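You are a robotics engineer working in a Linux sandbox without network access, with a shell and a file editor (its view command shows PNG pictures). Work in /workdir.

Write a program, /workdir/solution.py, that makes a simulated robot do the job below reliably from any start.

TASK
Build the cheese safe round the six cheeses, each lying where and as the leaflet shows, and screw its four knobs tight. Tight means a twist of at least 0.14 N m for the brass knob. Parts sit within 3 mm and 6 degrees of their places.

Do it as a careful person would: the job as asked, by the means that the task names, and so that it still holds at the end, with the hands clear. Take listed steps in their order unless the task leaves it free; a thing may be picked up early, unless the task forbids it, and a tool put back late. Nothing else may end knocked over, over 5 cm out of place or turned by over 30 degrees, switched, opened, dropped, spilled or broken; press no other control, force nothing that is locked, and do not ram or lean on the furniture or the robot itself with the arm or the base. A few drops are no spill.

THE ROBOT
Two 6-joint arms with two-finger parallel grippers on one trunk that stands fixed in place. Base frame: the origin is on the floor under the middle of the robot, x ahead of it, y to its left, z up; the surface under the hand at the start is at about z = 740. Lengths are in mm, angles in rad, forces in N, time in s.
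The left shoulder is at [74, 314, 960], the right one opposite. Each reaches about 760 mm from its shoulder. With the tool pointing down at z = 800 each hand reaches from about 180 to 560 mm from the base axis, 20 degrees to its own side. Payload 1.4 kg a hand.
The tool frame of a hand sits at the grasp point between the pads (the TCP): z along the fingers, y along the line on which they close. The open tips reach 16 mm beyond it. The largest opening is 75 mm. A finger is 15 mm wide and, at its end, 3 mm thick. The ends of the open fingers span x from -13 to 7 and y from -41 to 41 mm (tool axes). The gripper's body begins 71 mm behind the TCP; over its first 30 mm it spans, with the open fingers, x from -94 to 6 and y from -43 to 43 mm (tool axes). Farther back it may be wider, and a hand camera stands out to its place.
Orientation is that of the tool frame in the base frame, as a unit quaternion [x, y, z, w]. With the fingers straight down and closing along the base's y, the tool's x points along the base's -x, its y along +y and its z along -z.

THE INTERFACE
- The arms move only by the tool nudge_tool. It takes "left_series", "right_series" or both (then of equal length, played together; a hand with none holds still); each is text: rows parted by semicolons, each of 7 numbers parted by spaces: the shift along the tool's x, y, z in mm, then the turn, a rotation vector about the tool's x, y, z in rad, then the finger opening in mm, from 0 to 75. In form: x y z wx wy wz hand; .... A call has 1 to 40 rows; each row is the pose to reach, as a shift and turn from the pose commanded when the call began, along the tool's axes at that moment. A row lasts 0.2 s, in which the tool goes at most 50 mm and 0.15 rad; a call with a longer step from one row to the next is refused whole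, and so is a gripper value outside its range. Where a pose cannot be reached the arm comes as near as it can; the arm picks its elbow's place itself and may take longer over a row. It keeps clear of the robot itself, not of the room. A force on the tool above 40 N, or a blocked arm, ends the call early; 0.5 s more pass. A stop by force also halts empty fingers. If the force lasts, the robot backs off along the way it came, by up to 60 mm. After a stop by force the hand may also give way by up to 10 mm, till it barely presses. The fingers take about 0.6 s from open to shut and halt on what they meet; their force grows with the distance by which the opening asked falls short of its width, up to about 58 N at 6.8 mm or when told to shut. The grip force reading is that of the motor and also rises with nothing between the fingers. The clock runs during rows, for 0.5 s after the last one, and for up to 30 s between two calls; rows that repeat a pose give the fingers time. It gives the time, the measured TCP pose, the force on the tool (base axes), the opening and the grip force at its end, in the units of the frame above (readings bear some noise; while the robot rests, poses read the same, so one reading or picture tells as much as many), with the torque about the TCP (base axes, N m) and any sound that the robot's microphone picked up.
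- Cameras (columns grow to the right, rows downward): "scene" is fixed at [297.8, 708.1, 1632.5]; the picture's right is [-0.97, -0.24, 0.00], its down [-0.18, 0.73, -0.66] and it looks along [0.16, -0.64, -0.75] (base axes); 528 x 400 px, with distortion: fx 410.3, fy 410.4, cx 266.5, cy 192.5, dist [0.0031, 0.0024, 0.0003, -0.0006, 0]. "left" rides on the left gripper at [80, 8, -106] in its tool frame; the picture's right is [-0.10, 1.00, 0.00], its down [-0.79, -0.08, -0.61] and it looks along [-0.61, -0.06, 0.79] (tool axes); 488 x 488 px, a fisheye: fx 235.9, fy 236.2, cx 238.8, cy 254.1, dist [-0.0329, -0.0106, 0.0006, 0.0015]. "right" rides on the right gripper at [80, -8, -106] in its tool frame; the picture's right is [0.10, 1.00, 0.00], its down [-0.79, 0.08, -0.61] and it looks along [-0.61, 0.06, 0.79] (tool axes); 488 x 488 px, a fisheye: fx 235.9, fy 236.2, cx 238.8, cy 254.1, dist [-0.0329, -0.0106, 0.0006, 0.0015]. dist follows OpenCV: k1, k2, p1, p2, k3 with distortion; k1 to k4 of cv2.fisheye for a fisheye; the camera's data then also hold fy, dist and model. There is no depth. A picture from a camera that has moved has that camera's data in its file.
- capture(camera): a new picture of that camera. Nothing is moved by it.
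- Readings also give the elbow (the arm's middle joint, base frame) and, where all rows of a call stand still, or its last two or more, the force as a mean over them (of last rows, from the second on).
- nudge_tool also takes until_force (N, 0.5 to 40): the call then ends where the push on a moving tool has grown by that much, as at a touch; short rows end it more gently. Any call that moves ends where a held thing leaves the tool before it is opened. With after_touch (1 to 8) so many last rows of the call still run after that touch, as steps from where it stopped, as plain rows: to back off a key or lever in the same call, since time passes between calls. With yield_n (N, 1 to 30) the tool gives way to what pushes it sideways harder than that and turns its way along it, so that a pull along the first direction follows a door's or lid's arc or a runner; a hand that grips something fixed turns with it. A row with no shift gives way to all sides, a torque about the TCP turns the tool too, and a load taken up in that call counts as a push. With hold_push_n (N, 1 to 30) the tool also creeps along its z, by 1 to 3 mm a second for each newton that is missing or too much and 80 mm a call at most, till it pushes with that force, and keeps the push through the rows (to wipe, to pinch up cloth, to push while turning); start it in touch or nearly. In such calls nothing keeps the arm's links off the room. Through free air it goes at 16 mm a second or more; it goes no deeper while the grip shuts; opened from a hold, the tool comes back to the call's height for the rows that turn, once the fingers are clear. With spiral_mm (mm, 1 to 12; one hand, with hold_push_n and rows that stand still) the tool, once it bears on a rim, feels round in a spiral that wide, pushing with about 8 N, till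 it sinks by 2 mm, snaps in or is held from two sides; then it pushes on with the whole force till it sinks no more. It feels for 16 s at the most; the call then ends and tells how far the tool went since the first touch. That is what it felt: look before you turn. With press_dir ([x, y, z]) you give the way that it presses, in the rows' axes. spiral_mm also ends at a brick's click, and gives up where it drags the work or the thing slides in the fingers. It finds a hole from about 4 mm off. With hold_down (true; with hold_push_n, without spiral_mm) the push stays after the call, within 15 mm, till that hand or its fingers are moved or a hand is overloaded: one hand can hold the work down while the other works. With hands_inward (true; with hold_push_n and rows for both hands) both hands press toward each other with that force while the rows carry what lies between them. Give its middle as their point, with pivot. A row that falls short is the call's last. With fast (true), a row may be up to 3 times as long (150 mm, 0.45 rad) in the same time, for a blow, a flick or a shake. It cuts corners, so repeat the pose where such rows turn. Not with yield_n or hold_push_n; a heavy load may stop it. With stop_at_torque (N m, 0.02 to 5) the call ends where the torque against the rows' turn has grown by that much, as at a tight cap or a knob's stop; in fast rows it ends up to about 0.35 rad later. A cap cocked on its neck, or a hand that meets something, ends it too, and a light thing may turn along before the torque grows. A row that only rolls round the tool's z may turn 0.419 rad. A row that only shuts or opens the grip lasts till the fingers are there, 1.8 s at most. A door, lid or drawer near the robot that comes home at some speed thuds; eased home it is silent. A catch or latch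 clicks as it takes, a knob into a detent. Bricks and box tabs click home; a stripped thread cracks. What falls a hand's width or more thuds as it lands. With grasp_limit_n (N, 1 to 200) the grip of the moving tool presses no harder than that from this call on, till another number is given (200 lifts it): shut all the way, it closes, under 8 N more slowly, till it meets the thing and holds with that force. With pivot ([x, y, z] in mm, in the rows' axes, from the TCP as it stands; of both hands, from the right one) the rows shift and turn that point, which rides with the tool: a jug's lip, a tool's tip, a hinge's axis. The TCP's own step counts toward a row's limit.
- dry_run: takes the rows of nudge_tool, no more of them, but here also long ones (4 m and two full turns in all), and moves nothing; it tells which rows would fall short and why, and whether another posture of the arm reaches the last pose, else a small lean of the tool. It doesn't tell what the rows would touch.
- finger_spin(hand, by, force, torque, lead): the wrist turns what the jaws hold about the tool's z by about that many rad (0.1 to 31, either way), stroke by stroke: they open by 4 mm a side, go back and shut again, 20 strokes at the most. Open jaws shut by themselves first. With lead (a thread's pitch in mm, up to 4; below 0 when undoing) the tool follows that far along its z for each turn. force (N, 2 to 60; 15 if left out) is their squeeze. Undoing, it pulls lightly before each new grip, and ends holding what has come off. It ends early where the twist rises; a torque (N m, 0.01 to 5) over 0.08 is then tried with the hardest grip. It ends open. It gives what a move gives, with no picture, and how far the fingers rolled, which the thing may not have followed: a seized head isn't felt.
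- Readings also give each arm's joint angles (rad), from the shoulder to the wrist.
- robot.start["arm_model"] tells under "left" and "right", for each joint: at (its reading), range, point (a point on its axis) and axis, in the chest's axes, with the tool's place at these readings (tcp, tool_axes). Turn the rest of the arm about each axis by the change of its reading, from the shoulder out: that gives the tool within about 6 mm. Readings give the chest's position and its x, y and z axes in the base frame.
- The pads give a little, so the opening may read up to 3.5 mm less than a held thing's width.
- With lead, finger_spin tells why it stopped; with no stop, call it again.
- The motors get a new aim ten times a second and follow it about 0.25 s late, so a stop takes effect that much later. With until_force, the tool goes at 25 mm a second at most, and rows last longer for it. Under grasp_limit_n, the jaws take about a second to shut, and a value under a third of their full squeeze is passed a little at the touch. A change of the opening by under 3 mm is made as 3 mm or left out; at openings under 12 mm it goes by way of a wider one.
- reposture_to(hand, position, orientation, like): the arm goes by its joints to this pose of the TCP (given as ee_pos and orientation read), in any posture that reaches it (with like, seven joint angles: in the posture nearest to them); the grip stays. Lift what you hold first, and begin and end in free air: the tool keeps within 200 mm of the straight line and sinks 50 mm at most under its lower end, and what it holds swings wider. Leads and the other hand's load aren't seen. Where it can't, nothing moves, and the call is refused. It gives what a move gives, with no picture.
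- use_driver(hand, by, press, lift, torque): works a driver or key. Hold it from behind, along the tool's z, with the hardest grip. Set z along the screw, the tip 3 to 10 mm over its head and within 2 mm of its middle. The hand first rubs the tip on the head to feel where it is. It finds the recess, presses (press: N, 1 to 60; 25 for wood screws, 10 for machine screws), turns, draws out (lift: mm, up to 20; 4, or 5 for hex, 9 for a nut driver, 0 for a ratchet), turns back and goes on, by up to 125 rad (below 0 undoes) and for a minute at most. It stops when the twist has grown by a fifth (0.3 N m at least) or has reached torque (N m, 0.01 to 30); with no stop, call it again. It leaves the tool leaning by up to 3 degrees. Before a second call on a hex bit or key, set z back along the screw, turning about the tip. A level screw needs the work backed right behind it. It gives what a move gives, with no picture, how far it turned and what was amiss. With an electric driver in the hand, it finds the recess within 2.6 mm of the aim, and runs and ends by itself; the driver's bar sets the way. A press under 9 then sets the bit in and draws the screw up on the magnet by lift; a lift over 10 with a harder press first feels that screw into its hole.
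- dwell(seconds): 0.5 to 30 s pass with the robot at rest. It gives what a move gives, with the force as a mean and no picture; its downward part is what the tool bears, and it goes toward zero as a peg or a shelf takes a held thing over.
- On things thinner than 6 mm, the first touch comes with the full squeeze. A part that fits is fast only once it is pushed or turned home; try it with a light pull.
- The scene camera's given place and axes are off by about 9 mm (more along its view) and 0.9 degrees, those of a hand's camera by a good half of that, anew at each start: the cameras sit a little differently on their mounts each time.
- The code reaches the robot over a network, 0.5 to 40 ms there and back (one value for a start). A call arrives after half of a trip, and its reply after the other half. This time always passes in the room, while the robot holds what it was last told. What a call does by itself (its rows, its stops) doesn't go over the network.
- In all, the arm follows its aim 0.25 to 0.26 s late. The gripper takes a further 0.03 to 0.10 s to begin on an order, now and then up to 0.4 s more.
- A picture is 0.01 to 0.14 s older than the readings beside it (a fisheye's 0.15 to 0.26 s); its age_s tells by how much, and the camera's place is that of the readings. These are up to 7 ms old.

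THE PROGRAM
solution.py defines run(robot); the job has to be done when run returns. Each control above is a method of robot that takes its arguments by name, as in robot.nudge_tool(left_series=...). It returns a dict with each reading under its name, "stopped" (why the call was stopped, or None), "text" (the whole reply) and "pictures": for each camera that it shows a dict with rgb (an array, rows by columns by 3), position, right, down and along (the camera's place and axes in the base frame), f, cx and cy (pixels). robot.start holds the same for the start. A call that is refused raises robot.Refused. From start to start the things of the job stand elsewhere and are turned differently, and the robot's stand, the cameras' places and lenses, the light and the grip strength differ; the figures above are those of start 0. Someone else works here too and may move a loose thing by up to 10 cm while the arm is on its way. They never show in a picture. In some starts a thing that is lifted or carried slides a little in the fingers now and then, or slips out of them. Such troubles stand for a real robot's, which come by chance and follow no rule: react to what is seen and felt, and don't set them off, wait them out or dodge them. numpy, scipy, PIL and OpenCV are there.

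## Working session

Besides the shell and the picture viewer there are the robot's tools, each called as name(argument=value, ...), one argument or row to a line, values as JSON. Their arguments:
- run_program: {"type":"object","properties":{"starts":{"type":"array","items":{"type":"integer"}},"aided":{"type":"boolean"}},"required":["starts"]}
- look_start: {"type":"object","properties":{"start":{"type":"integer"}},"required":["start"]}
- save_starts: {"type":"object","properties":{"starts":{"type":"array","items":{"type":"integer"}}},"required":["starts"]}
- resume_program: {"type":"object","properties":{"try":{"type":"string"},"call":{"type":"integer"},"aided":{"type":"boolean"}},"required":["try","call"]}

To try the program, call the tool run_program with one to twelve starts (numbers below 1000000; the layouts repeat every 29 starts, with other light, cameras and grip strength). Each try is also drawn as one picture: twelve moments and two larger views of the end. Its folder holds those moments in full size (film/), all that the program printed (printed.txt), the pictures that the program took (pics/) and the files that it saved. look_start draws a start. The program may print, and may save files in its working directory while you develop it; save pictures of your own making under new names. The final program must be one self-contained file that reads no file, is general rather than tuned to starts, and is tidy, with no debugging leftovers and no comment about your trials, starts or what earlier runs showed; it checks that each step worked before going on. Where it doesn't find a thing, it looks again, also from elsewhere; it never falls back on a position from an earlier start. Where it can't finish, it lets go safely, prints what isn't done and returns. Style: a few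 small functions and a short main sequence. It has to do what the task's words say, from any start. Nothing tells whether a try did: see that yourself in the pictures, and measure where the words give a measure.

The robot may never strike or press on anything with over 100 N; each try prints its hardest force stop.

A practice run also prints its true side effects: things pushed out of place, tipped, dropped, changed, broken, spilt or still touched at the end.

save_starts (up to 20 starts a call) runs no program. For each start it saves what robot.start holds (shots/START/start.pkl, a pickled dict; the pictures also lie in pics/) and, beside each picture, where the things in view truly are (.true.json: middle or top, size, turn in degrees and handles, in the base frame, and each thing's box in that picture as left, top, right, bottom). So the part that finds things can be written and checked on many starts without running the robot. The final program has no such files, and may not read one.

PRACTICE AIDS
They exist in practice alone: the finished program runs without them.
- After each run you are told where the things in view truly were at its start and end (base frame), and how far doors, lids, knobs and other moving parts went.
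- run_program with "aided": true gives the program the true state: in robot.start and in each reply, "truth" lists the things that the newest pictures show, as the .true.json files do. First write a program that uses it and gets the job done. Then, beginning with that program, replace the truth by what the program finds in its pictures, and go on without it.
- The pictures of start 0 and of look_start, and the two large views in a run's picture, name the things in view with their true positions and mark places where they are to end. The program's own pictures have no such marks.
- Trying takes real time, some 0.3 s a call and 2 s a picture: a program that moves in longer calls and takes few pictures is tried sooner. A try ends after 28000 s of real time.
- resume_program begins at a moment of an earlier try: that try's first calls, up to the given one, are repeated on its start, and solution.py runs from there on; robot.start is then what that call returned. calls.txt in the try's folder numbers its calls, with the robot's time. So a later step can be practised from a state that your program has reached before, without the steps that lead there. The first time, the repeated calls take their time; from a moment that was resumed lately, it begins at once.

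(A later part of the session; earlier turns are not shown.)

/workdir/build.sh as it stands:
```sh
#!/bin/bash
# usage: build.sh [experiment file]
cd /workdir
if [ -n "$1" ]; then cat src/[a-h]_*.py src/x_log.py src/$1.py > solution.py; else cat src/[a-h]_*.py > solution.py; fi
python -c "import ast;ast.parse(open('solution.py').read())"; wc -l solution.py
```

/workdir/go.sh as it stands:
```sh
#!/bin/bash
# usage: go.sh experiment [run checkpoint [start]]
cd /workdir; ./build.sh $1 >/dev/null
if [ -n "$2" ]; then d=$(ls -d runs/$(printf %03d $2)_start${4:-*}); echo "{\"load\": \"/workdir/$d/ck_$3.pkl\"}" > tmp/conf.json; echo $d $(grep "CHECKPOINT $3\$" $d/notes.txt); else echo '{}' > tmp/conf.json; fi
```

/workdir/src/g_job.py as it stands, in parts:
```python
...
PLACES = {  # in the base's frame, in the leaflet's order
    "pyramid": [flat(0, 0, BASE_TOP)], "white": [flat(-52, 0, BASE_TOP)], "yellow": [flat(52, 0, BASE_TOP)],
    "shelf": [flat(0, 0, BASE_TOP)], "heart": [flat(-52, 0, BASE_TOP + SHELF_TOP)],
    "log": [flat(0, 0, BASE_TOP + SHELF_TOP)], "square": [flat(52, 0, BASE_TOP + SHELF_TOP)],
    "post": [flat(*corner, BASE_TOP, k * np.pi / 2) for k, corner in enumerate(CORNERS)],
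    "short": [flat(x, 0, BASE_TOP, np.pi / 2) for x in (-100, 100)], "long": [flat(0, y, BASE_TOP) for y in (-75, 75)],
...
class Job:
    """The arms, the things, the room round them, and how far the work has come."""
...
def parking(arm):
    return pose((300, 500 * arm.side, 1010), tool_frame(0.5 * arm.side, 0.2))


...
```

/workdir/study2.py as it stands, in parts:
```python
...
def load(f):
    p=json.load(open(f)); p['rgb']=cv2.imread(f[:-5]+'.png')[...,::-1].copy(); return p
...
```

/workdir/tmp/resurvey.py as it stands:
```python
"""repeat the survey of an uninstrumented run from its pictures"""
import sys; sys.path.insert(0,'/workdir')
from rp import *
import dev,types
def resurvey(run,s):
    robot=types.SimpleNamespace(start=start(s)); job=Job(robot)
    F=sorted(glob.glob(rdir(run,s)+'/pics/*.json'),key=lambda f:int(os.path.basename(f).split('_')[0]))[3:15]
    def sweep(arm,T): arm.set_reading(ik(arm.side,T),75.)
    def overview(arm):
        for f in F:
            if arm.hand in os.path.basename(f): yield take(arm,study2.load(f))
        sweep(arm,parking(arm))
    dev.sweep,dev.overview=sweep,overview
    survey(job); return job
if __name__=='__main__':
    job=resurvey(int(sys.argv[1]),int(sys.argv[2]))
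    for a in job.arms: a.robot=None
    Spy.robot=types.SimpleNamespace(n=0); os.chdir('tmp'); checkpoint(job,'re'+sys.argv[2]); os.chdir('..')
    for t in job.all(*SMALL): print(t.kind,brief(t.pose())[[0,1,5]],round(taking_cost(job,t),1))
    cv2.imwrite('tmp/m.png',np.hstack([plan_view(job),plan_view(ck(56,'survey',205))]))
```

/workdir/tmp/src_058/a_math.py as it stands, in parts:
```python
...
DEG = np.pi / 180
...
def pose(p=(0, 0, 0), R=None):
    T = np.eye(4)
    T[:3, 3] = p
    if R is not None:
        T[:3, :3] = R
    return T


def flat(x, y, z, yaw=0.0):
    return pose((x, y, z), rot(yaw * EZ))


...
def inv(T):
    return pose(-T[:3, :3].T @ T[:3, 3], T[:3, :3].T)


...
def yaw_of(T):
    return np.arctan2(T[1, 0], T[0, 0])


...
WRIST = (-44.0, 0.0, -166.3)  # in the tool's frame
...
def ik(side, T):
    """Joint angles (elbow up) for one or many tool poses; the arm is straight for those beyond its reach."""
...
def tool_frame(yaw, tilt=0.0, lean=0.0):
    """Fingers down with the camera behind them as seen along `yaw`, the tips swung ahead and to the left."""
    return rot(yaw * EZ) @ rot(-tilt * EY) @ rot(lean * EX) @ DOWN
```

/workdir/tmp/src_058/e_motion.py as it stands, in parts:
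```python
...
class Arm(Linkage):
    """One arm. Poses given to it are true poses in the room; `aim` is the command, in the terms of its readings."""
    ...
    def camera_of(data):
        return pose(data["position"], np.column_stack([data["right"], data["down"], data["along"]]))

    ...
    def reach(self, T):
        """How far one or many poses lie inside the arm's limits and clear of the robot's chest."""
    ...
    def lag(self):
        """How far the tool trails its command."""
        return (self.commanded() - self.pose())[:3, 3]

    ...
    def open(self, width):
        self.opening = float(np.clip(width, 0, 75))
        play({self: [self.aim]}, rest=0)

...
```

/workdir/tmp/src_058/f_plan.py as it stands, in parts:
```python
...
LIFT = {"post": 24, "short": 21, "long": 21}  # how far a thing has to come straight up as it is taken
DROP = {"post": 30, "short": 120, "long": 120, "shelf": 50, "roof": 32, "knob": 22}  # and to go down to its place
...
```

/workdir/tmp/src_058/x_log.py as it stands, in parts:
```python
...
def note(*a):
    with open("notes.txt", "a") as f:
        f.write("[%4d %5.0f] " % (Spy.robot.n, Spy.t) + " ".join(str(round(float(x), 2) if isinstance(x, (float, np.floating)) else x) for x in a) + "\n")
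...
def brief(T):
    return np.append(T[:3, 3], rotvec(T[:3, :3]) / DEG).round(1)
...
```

```bash
cd /workdir && export OMP_NUM_THREADS=1 && cat > tmp/sheet.py <<'E'
import sys,glob,os,json,cv2,numpy as np
d,lo,hi,out=sys.argv[1],int(sys.argv[2]),int(sys.argv[3]),sys.argv[4]
F=sorted(glob.glob(d+'/pics/*.png'),key=lambda f:int(os.path.basename(f).split('_')[0]))
F=F[lo:hi or None][::int(sys.argv[5]) if sys.argv[5:] else 1]
ims=[]
for f in F:
    im=cv2.resize(cv2.imread(f),(390,390)); j=json.load(open(f[:-4]+'.json'))
    cv2.putText(im,os.path.basename(f)[:-4]+' '+str(np.round(j['position']).astype(int)),(3,14),0,0.45,(0,255,255),1); ims.append(im)
while len(ims)%4: ims.append(ims[0]*0)
cv2.imwrite(out,np.vstack([np.hstack(ims[i:i+4]) for i in range(0,len(ims),4)]))
E
python tmp/sheet.py runs/061_start1025 -8 0 tmp/a.png; python tmp/sheet.py runs/061_start1030 -48 0 tmp/b.png 3; ls runs/061_start1030/pics | grep png | sort -n | tail -50 | tr '\n' ' '; tail -n 215 runs/061_start1030/calls.txt | awk '{printf "%s:%s:%s ", $1,$2,substr($4,1,1)}'; echo; sed -n 150,263p src/f_plan.py
```

```text
650_left.png 666_left.png 668_left.png 670_left.png 672_left.png 674_left.png 676_left.png 679_left.png 690_left.png 692_left.png 694_left.png 696_left.png 698_left.png 700_left.png 703_left.png 716_left.png 718_left.png 720_left.png 722_left.png 724_left.png 726_left.png 729_left.png 744_left.png 746_left.png 748_left.png 750_left.png 752_left.png 754_left.png 757_left.png 773_left.png 775_left.png 777_left.png 779_left.png 781_left.png 783_left.png 786_left.png 802_left.png 804_left.png 806_left.png 808_left.png 810_left.png 812_left.png 815_left.png 831_left.png 833_left.png 835_left.png 837_left.png 839_left.png 841_left.png 843_left.png 588:1067.7:n 589:1067.7:c 590:1070.9:n 591:1070.9:c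 592:1075.9:n 593:1075.9:c 594:1094.5:n 595:1094.5:c 596:1097.5:n 597:1097.5:c 598:1102.5:n 599:1102.6:c 600:1126.4:n 601:1126.5:c 602:1128.5:n 603:1129.6:n 604:1130.8:n 605:1131.9:n 606:1133.0:n 607:1134.2:n 608:1135.3:n 609:1136.5:n 610:1137.6:n 611:1140.9:n 612:1142.1:n 613:1143.2:n 614:1145.8:n 615:1148.9:n 616:1148.9:c 617:1153.2:n 618:1153.2:c 619:1159.4:n 620:1159.4:c 621:1179.2:n 622:1179.2:c 623:1182.3:n 624:1182.3:c 625:1187.3:n 626:1187.3:c 627:1211.5:n 628:1211.5:c 629:1213.5:n 630:1214.7:n 631:1216.0:n 632:1217.1:n 633:1218.3:n 634:1221.6:n 635:1222.8:n 636:1223.9:n 637:1226.4:n 638:1229.2:n 639:1229.2:c 640:1233.2:n 641:1233.3:c 642:1240.0:n 643:1240.1:c 644:1259.2:n 645:1259.2:c 646:1262.5:n 647:1262.5:c 648:1267.5:n 649:1267.5:c 650:1291.4:n 651:1291.4:c 652:1293.5:n 653:1294.6:n 654:1295.8:n 655:1296.9:n 656:1298.0:n 657:1299.2:n 658:1300.3:n 659:1302.0:n 660:1303.2:n 661:1304.3:n 662:1306.8:n 663:1309.6:n 664:1309.6:c 665:1314.0:n 666:1314.1:c 667:1320.4:n 668:1320.5:c 669:1339.2:n 670:1339.3:c 671:1342.5:n 672:1342.5:c 673:1347.5:n 674:1347.5:c 675:1371.5:n 676:1371.6:c 677:1373.6:n 678:1374.7:n 679:1375.9:n 680:1377.0:n 681:1378.2:n 682:1379.3:n 683:1380.4:n 684:1381.6:n 685:1382.7:n 686:1386.0:n 687:1387.2:n 688:1388.3:n 689:1390.9:n 690:1393.6:n 691:1393.7:c 692:1397.7:n 693:1397.7:c 694:1404.5:n 695:1404.5:c 696:1423.5:n 697:1423.5:c 698:1426.7:n 699:1426.7:c 700:1431.7:n 701:1431.7:c 702:1455.9:n 703:1456.0:c 704:1458.0:n 705:1459.1:n 706:1460.3:n 707:1461.4:n 708:1462.5:n 709:1463.7:n 710:1464.8:n 711:1466.0:n 712:1467.1:n 713:1468.2:n 714:1471.6:n 715:1472.7:n 716:1473.8:n 717:1476.4:n 718:1479.2:n 719:1479.2:c 720:1483.2:n 721:1483.2:c 722:1490.0:n 723:1490.1:c 724:1509.4:n 725:1509.4:c 726:1512.6:n 727:1512.7:c 728:1517.7:n 729:1517.7:c 730:1539.7:n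 731:1539.7:c 732:1541.7:n 733:1542.9:n 734:1544.0:n 735:1545.2:n 736:1546.3:n 737:1547.4:n 738:1548.6:n 739:1549.7:n 740:1550.8:n 741:1552.0:n 742:1555.3:n 743:1556.5:n 744:1557.6:n 745:1560.1:n 746:1563.1:n 747:1563.1:c 748:1567.3:n 749:1567.3:c 750:1573.5:n 751:1573.6:c 752:1592.1:n 753:1592.1:c 754:1595.3:n 755:1595.3:c 756:1600.3:n 757:1600.3:c 758:1625.2:n 759:1625.2:c 760:1627.2:n 761:1628.4:n 762:1629.5:n 763:1630.6:n 764:1631.8:n 765:1632.9:n 766:1634.0:n 767:1635.3:n 768:1636.4:n 769:1637.5:n 770:1640.9:n 771:1642.0:n 772:1643.2:n 773:1645.7:n 774:1648.7:n 775:1648.7:c 776:1652.9:n 777:1652.9:c 778:1659.1:n 779:1659.1:c 780:1678.4:n 781:1678.4:c 782:1681.3:n 783:1681.4:c 784:1686.4:n 785:1686.4:c 786:1710.5:n 787:1710.5:c 788:1712.5:n 789:1713.7:n 790:1714.8:n 791:1716.0:n 792:1717.1:n 793:1718.2:n 794:1719.4:n 795:1720.5:n 796:1721.6:n 797:1722.8:n 798:1726.1:n 799:1727.3:n 800:1728.4:n 801:1730.9:n 802:1735.5:n 

# ---------------------------------------------------------------- room to move

MARGINS = (1, 2, 4, 7, 12, 20)
TRUNK = np.array([(0, 0, 829), (163, 432, 38)])  # the middle and half size of the robot's beam over the table


class Terrain:
    """Height maps, a cell to the mm, of all that stands in the room; each is widened by one of the margins."""

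    def __init__(self, fixed, bodies):
        top = fixed.copy()
        solids = [apply(T, s.rings.reshape(-1, 3)) for shape, T in bodies for s in shape.solids if len(s.rings) > 1]
        for P in sorted(solids, key=lambda P: P[:, 2].max()):
            cv2.fillConvexPoly(top, cv2.convexHull(np.int32(P[:, 1::-1] - GRID[0, 0, ::-1] + 0.5)), P[:, 2].max())
        self.maps = [cv2.dilate(top, cv2.getStructuringElement(cv2.MORPH_ELLIPSE, (2 * m + 1,) * 2)) for m in MARGINS]

    def clearance(self, P, drop=0.0):
        """The widest margin that each cloud of points keeps, if they all sank by `drop`."""
        i, j = (np.clip(P[..., k] - GRID[0, 0, k] + 0.5, 0, self.maps[0].shape[k] - 1).astype(int) for k in (0, 1))
        to_trunk = np.max([np.abs(P[..., k] - TRUNK[0, k]) - TRUNK[1, k] for k in range(3)], 0).min(-1).clip(0)
        kept = sum((top[i, j] < P[..., 2] - drop).all(-1) for top in self.maps)
        return np.take((0, *MARGINS), kept).clip(0, to_trunk)


def hand_cloud(opening):
    """Points on the hand for one or many openings."""
    clouds = [SHAPES[kind].cloud for kind in ("finger+", "finger-", "palm")]
    side = np.repeat([0.5, -0.5, 0], [len(c) for c in clouds])
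    return np.vstack(clouds) + np.multiply.outer(opening, side)[..., None] * EY


HAND_SAG = np.clip(0.06 * np.linalg.norm(hand_cloud(0) - 16 * EZ, axis=1), 0.5, 8)
DRUM = np.array([rot(a * EX) @ (x, 0, -33) for x in np.linspace(-20, 88, 9) for a in np.linspace(-1.2, 1.2, 7)])


def wrist_cloud(arm, tools):
    """For each tool pose, points under the wrist's motor, a drum that stands out away from the shoulder."""
    wrists = tools[:, :3] @ (*WRIST, 1)
    sideways = unit(np.cross(EZ, wrists - (60, 300 * arm.side, 0)))
    outward = unit(np.cross(tools[:, :3, 2], sideways))
    return wrists[:, None] + DRUM @ np.stack([outward, sideways, np.cross(outward, sideways)], 1) - 4 * EZ


def above(tools, by):
    """Poses drawn back from grasps: upward along the pads, and a little along the fingers."""
    return shifted(tools, by * unit(EZ - tools[..., :3, 1] * tools[..., 2:3, 1] - 0.8 * tools[..., :3, 2]))


def retreat(arm, T, by):
    """The pose drawn back from a grasp by this much, or as far as the arm reaches."""
    tools = np.array([above(T, part * by) for part in np.linspace(0.1, 1, 10)])
    return tools[max(np.minimum.accumulate(arm.reach(tools) > 0.03).sum() - 1, 0)]


def awkwardness(arm, tools, opening, rise, terrain=None):
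    """A cost for each tool pose that grows near the arm's limits and near obstacles; infinite where it won't do."""
    margin = np.min([arm.reach(T) for T in (tools, shifted(tools, rise * EZ), above(tools, 35))], 0)
    cost = np.where(margin > 0.05, 0.15 / np.maximum(margin, 0.05), np.inf)
    for T in arm.blocked:
        cost += 4 * (np.linalg.norm((tools - T)[..., :3, :] * (200, 200, 200, 1), axis=(-1, -2)) < 130)
    if terrain:
        fits = np.isfinite(cost)
        cloud = hand_cloud(np.broadcast_to(opening, cost.shape)[fits])
        room = np.min([terrain.clearance(placed(cloud, T), HAND_SAG) for T in (tools[fits], above(tools[fits], 20))], 0)
        free = (room > 0) & (terrain.clearance(wrist_cloud(arm, tools[fits])) >= 7)
        cost[fits] += np.where(free, 8 / np.maximum(room, 1), np.inf)
    return cost


def arm_balls(arm, q):
    """Centres of balls of 50 mm radius that cover an arm and its hand."""
    points, axes, T = arm.links_at(q)
    hand = [(-44, 0, -125), (-44, 0, -75), (-10, 0, -30), (25, 0, -125), (85, 0, -120)]
    return np.vstack([link_balls(points, axes)[0], apply(T, hand)])


def path_room(arm, path, terrain):
    """The least clearance along a path, as a share of what is wanted there; less is wanted near its ends."""
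    tools, cloud = np.array([arm.links_at(q)[2] for q in path]), hand_cloud(max(arm.width, arm.opening))
    if arm.held:
        cloud = np.vstack([cloud, apply(arm.held.local(), arm.held.shape.cloud)])
    P = placed(cloud, tools)
    at_ends = np.max([m * (terrain.clearance(P[[0, -1]], m) >= m) for m in MARGINS], 0)
    wanted = np.min(0.12 * np.linalg.norm(P[:, None] - P[[0, -1]], axis=3).max(2) + 0.5 * at_ends, 1)
    room = np.minimum(terrain.clearance(P, np.minimum(wanted, 15)[:, None]), terrain.clearance(wrist_cloud(arm, tools)))
    share = room / np.clip(wanted, 0.1, 12)
    for other in arm.belief.arms:
        if other is not arm:
            mine = np.concatenate([P[:, ::8], [arm_balls(arm, q) for q in path]], 1)
            apart = np.linalg.norm(mine[:, :, None] - arm_balls(other, other.q), axis=3).min(2) - 50
            apart[:, P[:, ::8].shape[1]:] -= 50
            share = np.minimum(share, apart.min(1) / np.clip(wanted, 0.1, 25))
    return share[wanted > 1.5].min(initial=1)


def route(arm, goal, terrain):
    """A smooth path in joint space to a pose; it rises over what is in the way."""
    ends, rng = np.array([ik(arm.side, arm.aim), arm.joints_for(goal)]), np.random.default_rng(len(arm.blocked))
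    t, best = np.linspace(0, 1, 41)[:, None], (0, None)
    blend = np.array([1, 5, 10, 10, 5, 1]) * t ** np.arange(6) * (1 - t) ** np.arange(5, -1, -1)
    for n in range(80):
        vias = []
        for q in ends:
            T, rise = fk(arm.side, q), min(25 * n, 260) * rng.uniform(0.2, 1)
            inward = unit(((60, 300 * arm.side, 0) - T[:3, 3]) * (1, 1, 0))
            aside = inward * rng.uniform(-0.1, 0.7) + np.append(rng.normal(0, 0.25, 2), 0) * (n > 10)
            via = ik(arm.side, shifted(T, rise * (EZ + aside)))
            vias += [np.clip(via, Q_LOW + (0, 0, 0.35, 0, 0, 0), Q_HIGH - 0.03)] * 2
        path = blend @ [ends[0], *vias, ends[1]]
        best = max(best, (path_room(arm, path, terrain), path), key=lambda option: option[0])
        if best[0] > 0.95 - n / 100:
            return best[1]
    raise Trouble("no free path for the %s arm" % arm.hand)
```

View /workdir/tmp/a.png

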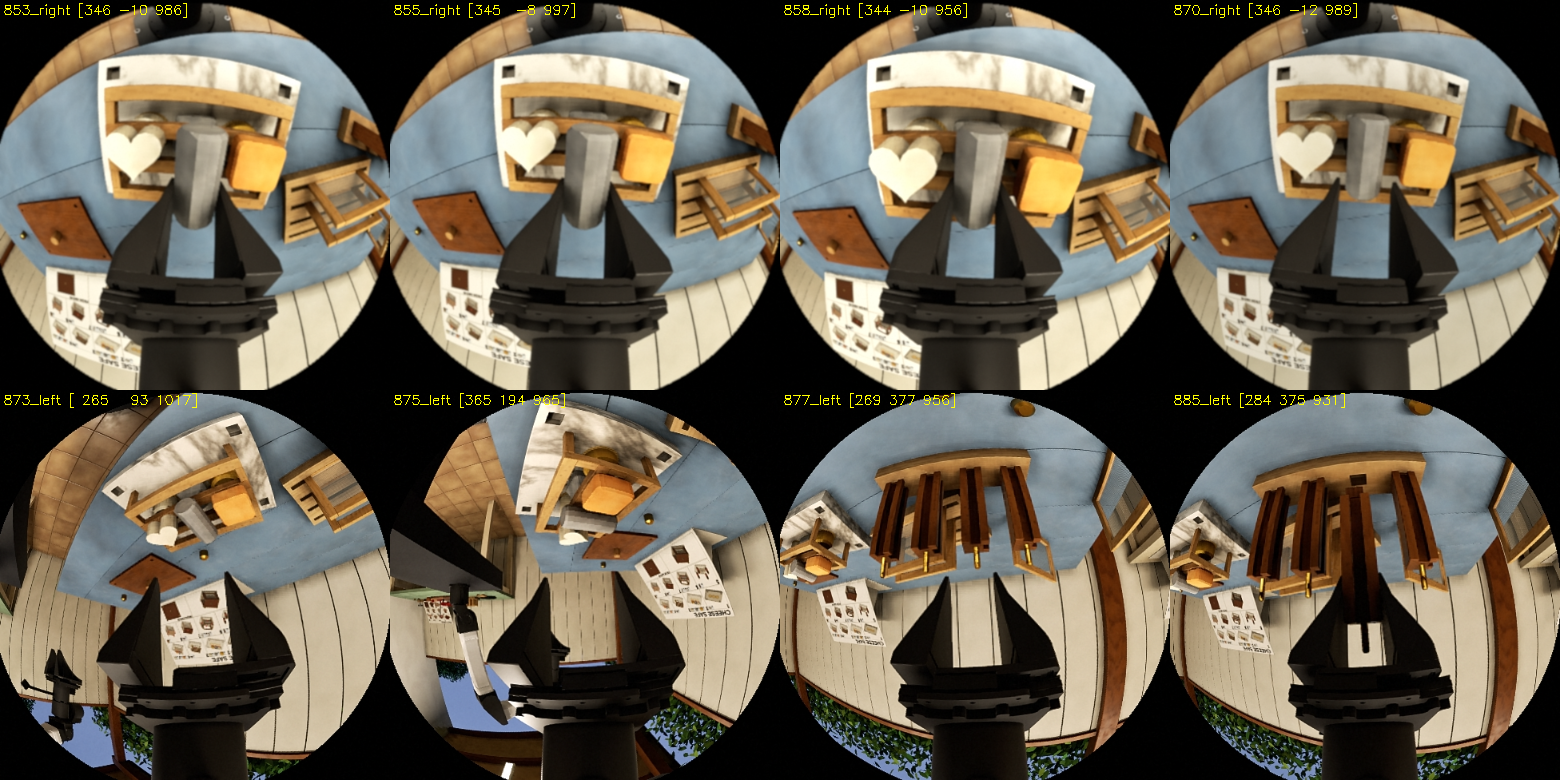

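View /workdir/tmp/b.png

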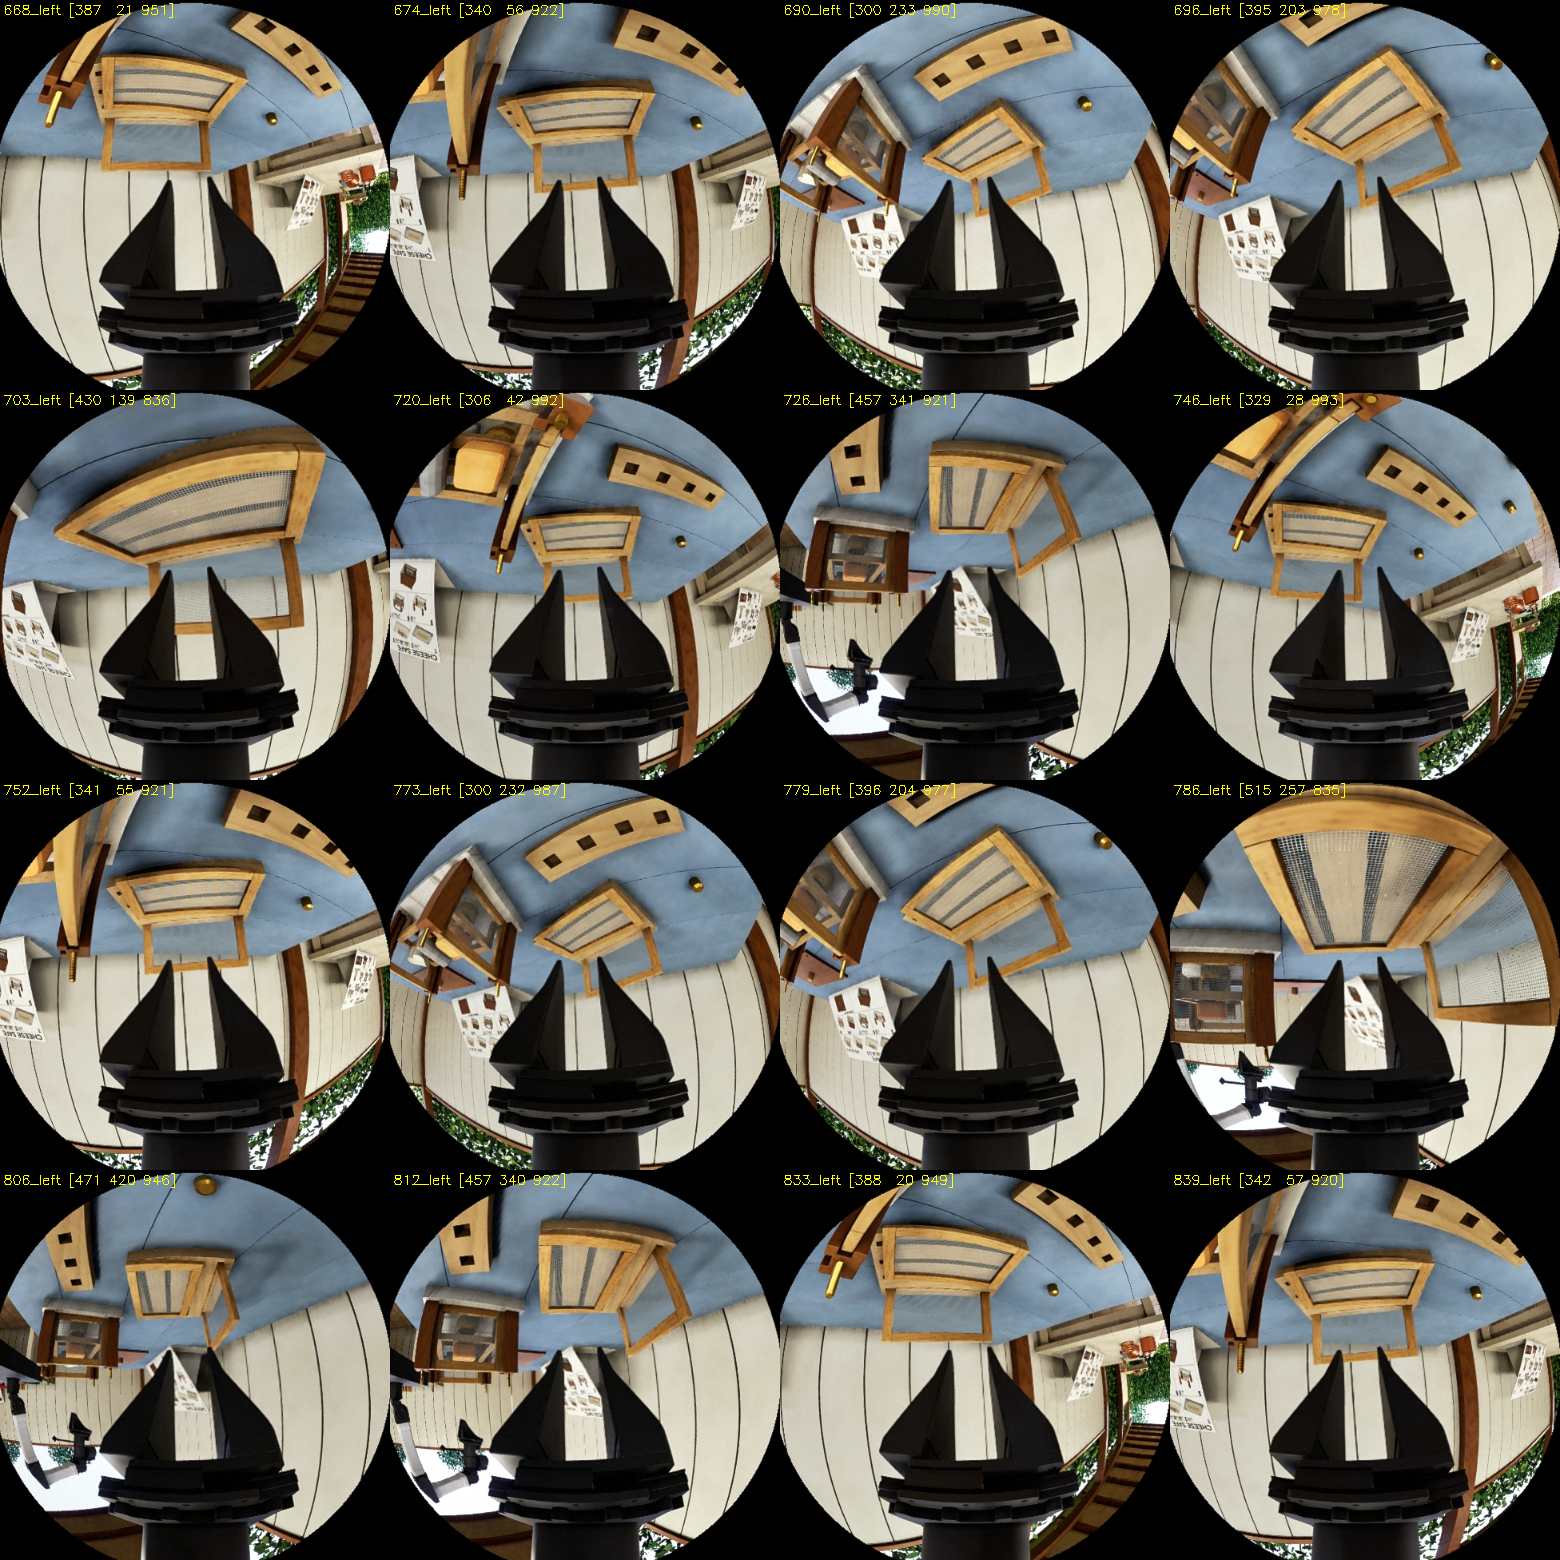

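```bash
cd /workdir && nproc; for d in runs/061_*; do echo $d $(stat -c %y $d/solution.py | cut -c12-19) $(stat -c %y $d/film.png | cut -c12-19) $(stat -c %y $(ls -tr $d/pics/*.png | head -1) | cut -c12-19); done; grep -h " LAG" runs/05*/notes.txt | sed 's/.*LAG//' | tr -d '[]' | awk '{n=sqrt($1*$1+$2*$2+$3*$3); h[int(n)]++} END{for(k in h) printf "%s:%s ",k,h[k]}'; echo; grep -h "PICK" runs/05*/notes.txt | wc -l; grep -hiE "fell short|falls short|itself|own body|nearest|as near" runs/*/notes.txt runs/*/printed.txt | sed 's/[0-9.-]\+/N/g' | cut -c1-260 | sort | uniq -c | sort -rn | head -8; cat src/x_log.py; cat rp.py | head -60
```

```text
2
runs/061_start1024 11:22:40 00:00:00 00:00:00
runs/061_start1025 11:22:39 00:00:00 00:00:00
runs/061_start1026 11:22:58 00:00:00 00:00:00
runs/061_start1027 11:22:39 00:00:00 00:00:00
runs/061_start1028 11:22:55 00:00:00 00:00:00
runs/061_start1029 11:23:16 00:00:00 00:00:00
runs/061_start1030 11:22:57 00:00:00 00:00:00
runs/061_start1031 11:22:37 00:00:00 00:00:00
runs/061_start1032 11:22:57 00:00:00 00:00:00
runs/061_start1033 11:23:19 00:00:00 00:00:00
6:1 7:37 8:11 9:1 10:1 11:1 
2004


import pickle, time, os, io, json
class Spy:
    def __init__(s, robot, n=0): s.r, s.start, s.Refused, s.log, s.n = robot, robot.start, robot.Refused, [robot.start], n
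    def __getattr__(s, name):
        def call(**kw):
            s.n += 1
            r = getattr(s.r, name)(**kw); k = dict(r, call=name, args=kw, n=s.n)
            k.pop("pictures", None)
            if "t" in r: Spy.t = r["t"]
            if r.get("stopped") or "out of reach" in r.get("text", ""): note("!!", r.get("stopped"), [l for l in r["text"].split("\n") if "reach" in l])
            s.log.append(k); s.last = r; return r
        return call
Spy.t, Spy.robot = 0, None
T0 = time.time()
np.set_printoptions(precision=2, suppress=True, linewidth=200)
def note(*a):
    with open("notes.txt", "a") as f:
        f.write("[%4d %5.0f] " % (Spy.robot.n, Spy.t) + " ".join(str(round(float(x), 2) if isinstance(x, (float, np.floating)) else x) for x in a) + "\n")
Picture.__getstate__ = lambda s: {k: v for k, v in s.__dict__.items() if k != "rgb"}
Picture.__setstate__ = lambda s, d: s.__dict__.update(d, rgb=cv2.GaussianBlur(d["raw"].astype(np.float32), (0, 0), 0.6))
class Dump(pickle.Pickler):
    def persistent_id(s, o):
        if isinstance(o, Spy): return "robot"
        if isinstance(o, dict) and "left_ee_pos" in o and "pictures" in o: return "start"
        if isinstance(o, Shape): return "shape:" + next(k for k, v in SHAPES.items() if v is o)
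        if isinstance(o, type) and globals().get(o.__name__) is o and o.__module__ == Spy.__module__: return "class:" + o.__name__
class Load(pickle.Unpickler):
    def persistent_load(s, k):
        return Spy.robot if k == "robot" else getattr(Spy.robot, "start", None) if k == "start" else SHAPES[k[6:]] if k.startswith("shape:") else globals()[k[6:]]
def checkpoint(job, name):
    import gzip; name = name.replace("#", str(Spy.robot.n))
    with gzip.open("ck_%s.pkl" % name, "wb", 1) as f: Dump(f).dump((Spy.robot.n, job))
    note("CHECKPOINT", name)
def restore(path):
    import gzip
    n, job = Load(gzip.open(path, "rb")).load()
    if Spy.robot: Spy.robot.n = n
    job.map_room(job.table)
    for arm in job.arms:
        arm.__dict__.setdefault("blocked", []); arm.__dict__.setdefault("overrun", np.zeros(3)); arm.__dict__.setdefault("held_width", arm.width)
        if not hasattr(arm, "trim"):
            b = job.belief; arm.trim = b.add((1.5, 1.5, 1.5)); i = np.arange(len(b.mean)); f = arm.foot.index.start
            i[f:f + 3], i[arm.trim] = i[arm.trim].copy(), i[f:f + 3].copy(); b.mean, b.cov = b.mean[i], b.cov[np.ix_(i, i)]
    for t in job.things: t.__dict__.setdefault("trail", []); t.__dict__.setdefault("losses", 0)
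    if not hasattr(job, "slots"):
        job.rack = job.things[4]; job.site = job.base.pose(); job.rack_home = job.rack.pose()
        job.slots = {t: [(t.parent, t.local())] for t in job.things if t.parent in job.things[3:5]}
        job.unchecked, job.checks, job.askew, job.tight = set(), Counter(), set(), set()
    return job
def snap(picture, bodies):
    os.makedirs("snaps", exist_ok=True)
    rows = []
    for b, (i, s) in visible_edges(picture, bodies, True).items():
        uv, nrm, J = edge_geometry(picture, b, i); o, w = search_edges(picture, uv, nrm, s, np.full(len(i), .7))
        rows.append((b.kind, uv.astype(np.float32), w.astype(np.float16)))
    pickle.dump((cv2.imencode(".jpg", picture.raw[..., ::-1], [1, 95])[1], rows), open("snaps/%04d.pkl" % Spy.robot.n, "wb"))
def brief(T):
    return np.append(T[:3, 3], rotvec(T[:3, :3]) / DEG).round(1)
def run(robot):
    conf = json.load(open("/workdir/tmp/conf.json"))
    Spy.robot = robot = Spy(robot)
    try:
        job = restore(conf["load"]) if conf.get("load") else None
        experiment(robot, job)
    except Exception:
        import traceback; note(traceback.format_exc())
    finally:
        pickle.dump(robot.log[1:], open("log.pkl", "wb")); note("real time", time.time() - T0, "cpu", time.process_time(), "MB", __import__("resource").getrusage(0).ru_maxrss // 1024)
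def print(*a): note("PRINT", *a) if not str(a[0]).startswith("Trouble") else 0
"""Replay helpers: pictures and readings of a run"""
from dev import *
import study2
class Replay:
    def __init__(s,run,start,name):
        s.job=ck(run,name,start); s.L={r['n']:r for r in log(run,start)}; s.P={r['n']:(last,f) for r,last,f in study2.pictures(run,start)}
    def at(s,n):
        while 'left_width' not in s.L[n]: n-=1
        for a in s.job.arms: a.read(s.L[n])
    def pic(s,n):
        last,f=s.P[n]; arm=s.job.left if 'left' in os.path.basename(f) else s.job.right
        s.at(n); return take(arm,study2.load(f),last[arm.hand+'_width'])
    def truth(s,n,name): return [t for t in study2.things(s.L[n]) if name in t['name']]
```

```bash
cd /workdir && grep -l "DRAG" runs/*/notes.txt | tr '\n' ' '; echo; for f in $(grep -l "DRAG" runs/*/notes.txt | tail -5); do echo == $f; grep -E "DRAG|dragged|SEARCH (long|short).*close" $f | cut -c1-170 | head -12; done; sed -n 1,148p src/f_plan.py | grep -n "def grasps_for" -A42
```

```text
runs/049_start11/notes.txt runs/049_start26/notes.txt runs/049_start4/notes.txt runs/049_start8/notes.txt runs/055_start192/notes.txt 
== runs/049_start11/notes.txt
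[  52   160] SEARCH short [445. 337. 766.] close [395.9 335.4 742.1  48.1  51.2  81.8] 63.54
[ 122   343] SEARCH short [420. 475. 755.] close [392.1 430.6 767.8  33.3 124.   97.5] 103.56
[ 122   343] DRAG left [-7.67 13.29  0.  ] 8.26
[ 130   370]   dragged [-2.21 10.69 -1.13] [-8.03  6.7  -5.01] [-0.3, -2.0, 8.0]
[ 151   443] SEARCH short [426. 495. 753.] close [397.9 448.9 763.2  33.9 120.9  99.6] 101.06
[ 170   525] SEARCH short [429. 504. 744.] close [455.5 550.5 743.8  87.8 -23.1 -23. ] 89.99
[ 195   614] SEARCH long [653. 285. 740.] close [536.3 312.2 744.   68.4  70.5  70.6] 89.93
== runs/049_start26/notes.txt
[  50   155] SEARCH short [498. 247. 811.] close [477.3 248.  760.2  18.5  17.5  84. ] 23.21
[ 100   299] SEARCH short [523. 242. 814.] close [ 523.1  242.6  759.5   -0.2   -0.2 -111.9] 0.24
[ 120   378] SEARCH short [466. 267. 763.] close [414.4 280.9 764.   76.6  58.2  56.8] 90.9
[ 120   378] DRAG left [23.02 39.86  0.  ] 12.42
[ 129   410]   dragged [22.75 36.73 -0.9 ] [ 3.88  8.32 -3.96] [-2.5, -2.6, 4.5]
[ 172   515] SEARCH short [492. 291. 764.] close [440.7 309.  762.3  77.3  55.   54.8] 90.07
[ 191   597] SEARCH short [504. 289. 764.] close [551.2 265.7 762.4  54.8 -88.2 -87.8] 90.13
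[ 191   597] DRAG left [-40.92 -70.87   0.  ] 10.11
[ 200   623]   dragged [-32.53 -65.48   0.24] [-10.66  -8.83  -5.34] [1.4, 2.5, 9.9]
[ 212   679] SEARCH short [487. 262. 764.] close [534.4 237.5 761.8  54.6 -88.1 -88. ] 89.94
[ 212   679] DRAG left [ 0.   81.83  0.  ] 9.0
[ 221   711]   dragged [ 7.29 79.19  0.54] [-5.96  8.2  -4.92] [0.5, -2.0, 4.6]
== runs/049_start4/notes.txt
[  52   163] SEARCH short [463. 233. 797.] close [516.3 243.  760.   -0.1   0.   91.2] 0.11
[  90   279] SEARCH short [290. 368. 744.] close [291.5 422.  743.2  90.   -1.7  -0.4] 90.03
[ 114   370] SEARCH short [444. 217. 814.] close [443.9 217.2 760.3  -0.1  -0.2  92.4] 0.17
[ 160   530] SEARCH long [457. 219. 764.] close [407.1 220.5 761.4  67.4  68.7  70.1] 88.32
[ 160   530] DRAG left [-53.15 -30.69   0.  ] 12.56
[ 171   560]   dragged [-39.95 -30.02   0.69] [-18.01  -2.83  -4.56] [1.3, 2.2, 6.4]
[ 183   616] SEARCH long [512. 213. 796.] close [504.  208.2 747.3  -5.9   3.4 -87.5] 6.14
[ 294   869] SEARCH long [424. 204. 766.] close
[ 304   912] SEARCH long [480. 196. 802.] close
[ 314   962] SEARCH long [357. 164. 786.] close
[ 324  1022] SEARCH long [539. 135. 765.] close
[ 334  1064] SEARCH long [483. 196. 801.] close
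== runs/049_start8/notes.txt
[  50   153] SEARCH short [430. 187. 814.] close [429.3 186.7 760.1  -0.4   0.2  70.2] 0.41
[  94   283] SEARCH short [416. 141. 764.] close [466.4 125.8 762.9  61.  -78.9 -80.3] 88.89
[ 118   384] SEARCH short [419. 154. 764.] close [470.  137.1 762.5  58.4 -81.8 -83.5] 88.68
[ 142   484] SEARCH short [430. 173. 764.] close [379.5 194.1 764.1  79.   52.4  51.5] 90.56
[ 161   536] DRAG left [ 0.   81.83  0.  ] 9.49
[ 170   558]   dragged [ 3.79 75.42  0.11] [-3.97 10.51 -4.56] [0.2, -2.7, 5.3]
[ 235   702] SEARCH long [523. 184. 800.] close [ 523.2  184.4  745.7   -0.5    0.2 -103.6] 0.49
[ 258   782] SEARCH long [683. 164. 748.] close
[ 268   825] SEARCH long [291. 340. 813.] close
[ 282   907] SEARCH long [682. 167. 748.] close
[ 292   945] SEARCH long [699. 171. 773.] close
== runs/055_start192/notes.txt
[ 714  1354] SEARCH short [666. 212. 804.] close [655.8 198.8 752.5   7.6  25.2 145.7] 19.64
[ 714  1354] DRAG left [-19.73 -30.47   0.  ] 18.2 19.64
[ 734  1398]   dragged [-1.18  0.14  0.68] [-4.52 -1.91 -3.07] [1.7, -0.3, 2.1]
[ 748  1439] SEARCH short [654. 197. 800.] close [653.2 194.8 745.7  -0.9   0.2 -31.4] 0.94
134:def grasps_for(thing):
135-    if thing.parent and thing.kind in PANELS:  # one that tips in its slot is met by upright fingers
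136-        grasps, bar = GRASPS[thing.kind], pose((PANEL_HEIGHT - 12) * EZ)
137-        return grasps._replace(pick=bar @ pose(R=rot(-thing.pose()[2, 1] * EX)) @ inv(bar) @ grasps.pick)
138-    if thing.parent or thing.tilt() < UPRIGHT:
139-        return GRASPS[thing.kind]
140-    if thing.kind in PANELS:
141-        grasps, up = EDGE_GRASPS[thing.kind], thing.pose()[2, :3]
142-        pointing = grasps.pick[:, :3, 2]
143-        scoops = (abs(up[1]) > 0.6 * np.abs(pointing[:, 1])) & (pointing[:, 1] * up[1] < 0)
144-        return grasps.only((pointing @ up < -0.15) & ((grasps.width == 8) | scoops))
145-    rows = list(rescue_grasps(thing))
146-    if not rows:
147-        raise Hopeless("the %s lies so that it can't be taken" % thing.kind)
148-    return Grasps(thing.kind, *map(np.array, zip(*rows)))
```

```bash
cd /workdir && export OMP_NUM_THREADS=1 && sed -i '$d' tmp/resurvey.py && (python tmp/resurvey.py 61 1030 > tmp/re1030.txt 2>&1 &) ; sleep 2
cat > src/x9.py <<'E'
def experiment(robot, job):
    job = Job(robot); arm = job.left
    sweep(job.right, parking(job.right))
    data = json.load(open("/workdir/runs/061_start1025/pics/885_left.json"))
    tool = Arm.camera_of(data) @ inv(arm.mount)
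    hold = inv(flat(430, 337, tool[2, 3], 78 * DEG)) @ tool
    note("tool", brief(tool), "tilt", np.arcsin(-tool[2, 0]) / DEG, LIFT, DROP)
    base = flat(408, -20, 740, 74 * DEG)
    for place in PLACES["post"]:
        P = base @ place
        T = flat(*P[:2, 3], tool[2, 3] + 10, yaw_of(P)) @ hold
        wrist = T[:3] @ (*WRIST, 1)
        note("place", brief(P), "reach", arm.reach(T), "wrist", wrist, "q", ik(1, T))
        if arm.reach(T) > 0 and P[0, 3] < 400:
            for goal in (tool, T):
                try:
                    sweep(arm, parking(arm) if goal is tool else goal)
                except Trouble as trouble:
                    note("TROUBLE", trouble)
                note("lag", arm.lag(), arm.reply["stopped"], [l for l in arm.reply["text"].split("\n") if not l.startswith(("left_", "right_", "chest", "t:"))])
    sweep(arm, parking(arm)); note("lag", arm.lag())
    T = pose((250, -60, 900), tool_frame(-10 * DEG, 45 * DEG))
    for x in (330, 300, 280, 260):
        T[0, 3] = x
        try:
            sweep(arm, T)
        except Trouble as trouble:
            note("TROUBLE", trouble)
        note(x, "reach", arm.reach(T), "lag", arm.lag(), arm.reply["stopped"], [l for l in arm.reply["text"].split("\n") if not l.startswith(("left_", "right_", "chest", "t:"))])
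E
./go.sh x9
```

```text
(no output)
```

run_program(
  starts=[1025],
  aided=true,
)

```text
start 1025: the program ran to its end; ended at 28 s after 8 calls; force stops 0; side effects: none; picture: runs/062_start1025/film.png
truly, at the start (base frame, mm): marble base middle [678.0, -27.0, 752.0], turned 82.0 degrees; grooved post middle [441.0, 386.0, 820.0], turned 78.0 degrees; grooved post middle [430.0, 337.0, 820.0], turned 78.0 degrees; grooved post middle [420.0, 288.0, 820.0], turned 78.0 degrees; grooved post middle [410.0, 239.0, 820.0], turned 78.0 degrees; short gauze panel middle [516.0, 241.0, 800.0], turned -91.0 degrees; short gauze panel middle [554.0, 241.0, 800.0], turned -91.0 degrees; long gauze panel middle [592.0, 240.0, 800.0], turned -91.0 degrees; long gauze panel middle [630.0, 240.0, 800.0], turned -91.0 degrees; slatted shelf middle [370.0, -295.0, 768.0], turned -88.0 degrees; wooden roof middle [555.0, -361.0, 758.0], turned -96.0 degrees; round white cheese middle [721.0, 181.0, 757.0], turned -145.0 degrees; pyramid cheese middle [512.0, 48.0, 759.0], turned -173.0 degrees; round yellow cheese middle [479.0, -149.0, 753.0], turned -31.0 degrees; heart cheese middle [354.0, -39.0, 752.0], turned 140.0 degrees; log cheese middle [501.0, -74.0, 754.0], turned -68.0 degrees
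truly, at the end (base frame, mm): marble base middle [678.0, -27.0, 752.0], turned 82.0 degrees; grooved post middle [441.0, 386.0, 820.0], turned 78.0 degrees; grooved post middle [430.0, 337.0, 820.0], turned 78.0 degrees; grooved post middle [420.0, 288.0, 820.0], turned 78.0 degrees; grooved post middle [410.0, 239.0, 820.0], turned 78.0 degrees; short gauze panel middle [516.0, 241.0, 800.0], turned -91.0 degrees; short gauze panel middle [554.0, 241.0, 800.0], turned -91.0 degrees; long gauze panel middle [592.0, 240.0, 800.0], turned -91.0 degrees; long gauze panel middle [630.0, 240.0, 800.0], turned -91.0 degrees; slatted shelf middle [370.0, -295.0, 768.0], turned -88.0 degrees; wooden roof middle [555.0, -361.0, 758.0], turned -96.0 degrees; round white cheese middle [721.0, 181.0, 757.0], turned -145.0 degrees; pyramid cheese middle [512.0, 48.0, 759.0], turned -173.0 degrees; round yellow cheese middle [479.0, -149.0, 753.0], turned -31.0 degrees; heart cheese middle [354.0, -39.0, 752.0], turned 140.0 degrees; log cheese middle [501.0, -74.0, 754.0], turned -68.0 degrees
```

```bash
cd /workdir && cut -c1-420 $(ls -d runs/06*_start1025 | tail -1)/notes.txt; cat tmp/re1030.txt | tail -3
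```

```text
[   1     4] tool [410.4 341.3 905.8  12.4 137.1  -6.9] tilt 42.51 {'post': 24, 'short': 21, 'long': 21} {'post': 30, 'short': 120, 'long': 120, 'shelf': 50, 'roof': 32, 'knob': 22}
[   1     4] place [ 452.5 -136.8  764.     0.     0.    74. ] reach 0.45 wrist [ 356.98 -106.71 1068.  ] q [0.94 0.79 1.09 0.63 1.99 0.55]
[   1     4] place [507.7  55.5 764.    0.    0.  164. ] reach -0.45 wrist [ 477.57  -40.09 1068.  ] q [0.68 1.25 0.24 1.99 2.24 2.12]
[   1     4] place [ 363.5   96.8  764.    -0.    -0.  -106. ] reach -0.87 wrist [ 459.02   66.71 1068.  ] q [ 0.53  1.25  0.24  2.38  1.41 -2.93]
[   1     4] place [308.3 -95.5 764.    0.    0.  -16. ] reach 0.76 wrist [ 338.43    0.09 1068.  ] q [ 0.82  0.45  1.62  0.64  0.95 -0.86]
[   2     7] lag [ 0.4  -0.32  0.98] None ["left joints allow a turn about the tool's z of: [1.92, -2.269]"]
[   3    13] lag [-0.41 -0.54 -0.36] None ["left joints allow a turn about the tool's z of: [1.222, -2.967]"]
[   4    20] lag [-0.89 -0.42  0.78]
[   5    25] 330 reach 0.25 lag [ 1.04  0.05 -0.81] None ["left joints allow a turn about the tool's z of: [2.793, -1.222]"]
[   6    26] 300 reach 0.11 lag [ 0.3  -0.86  0.2 ] None ["left joints allow a turn about the tool's z of: [2.967, -1.222]"]
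[   7    27] 280 reach 0.01 lag [-0.11  0.64  0.83] None ["left joints allow a turn about the tool's z of: [2.967, -1.047]"]
[   8    28] 260 reach -0.09 lag [0.49 0.04 1.15] None ["left joints allow a turn about the tool's z of: [3.142, -1.047]"]
[   8    28] real time 23.43 cpu 1.3 MB 99
    def start(s): return pickle.load(open('/workdir/shots/%d/start.pkl'%s,'rb'))
                                     ~~~~^^^^^^^^^^^^^^^^^^^^^^^^^^^^^^^^^^^^^^
FileNotFoundError: [Errno 2] No such file or directory: '/workdir/shots/1030/start.pkl'
```

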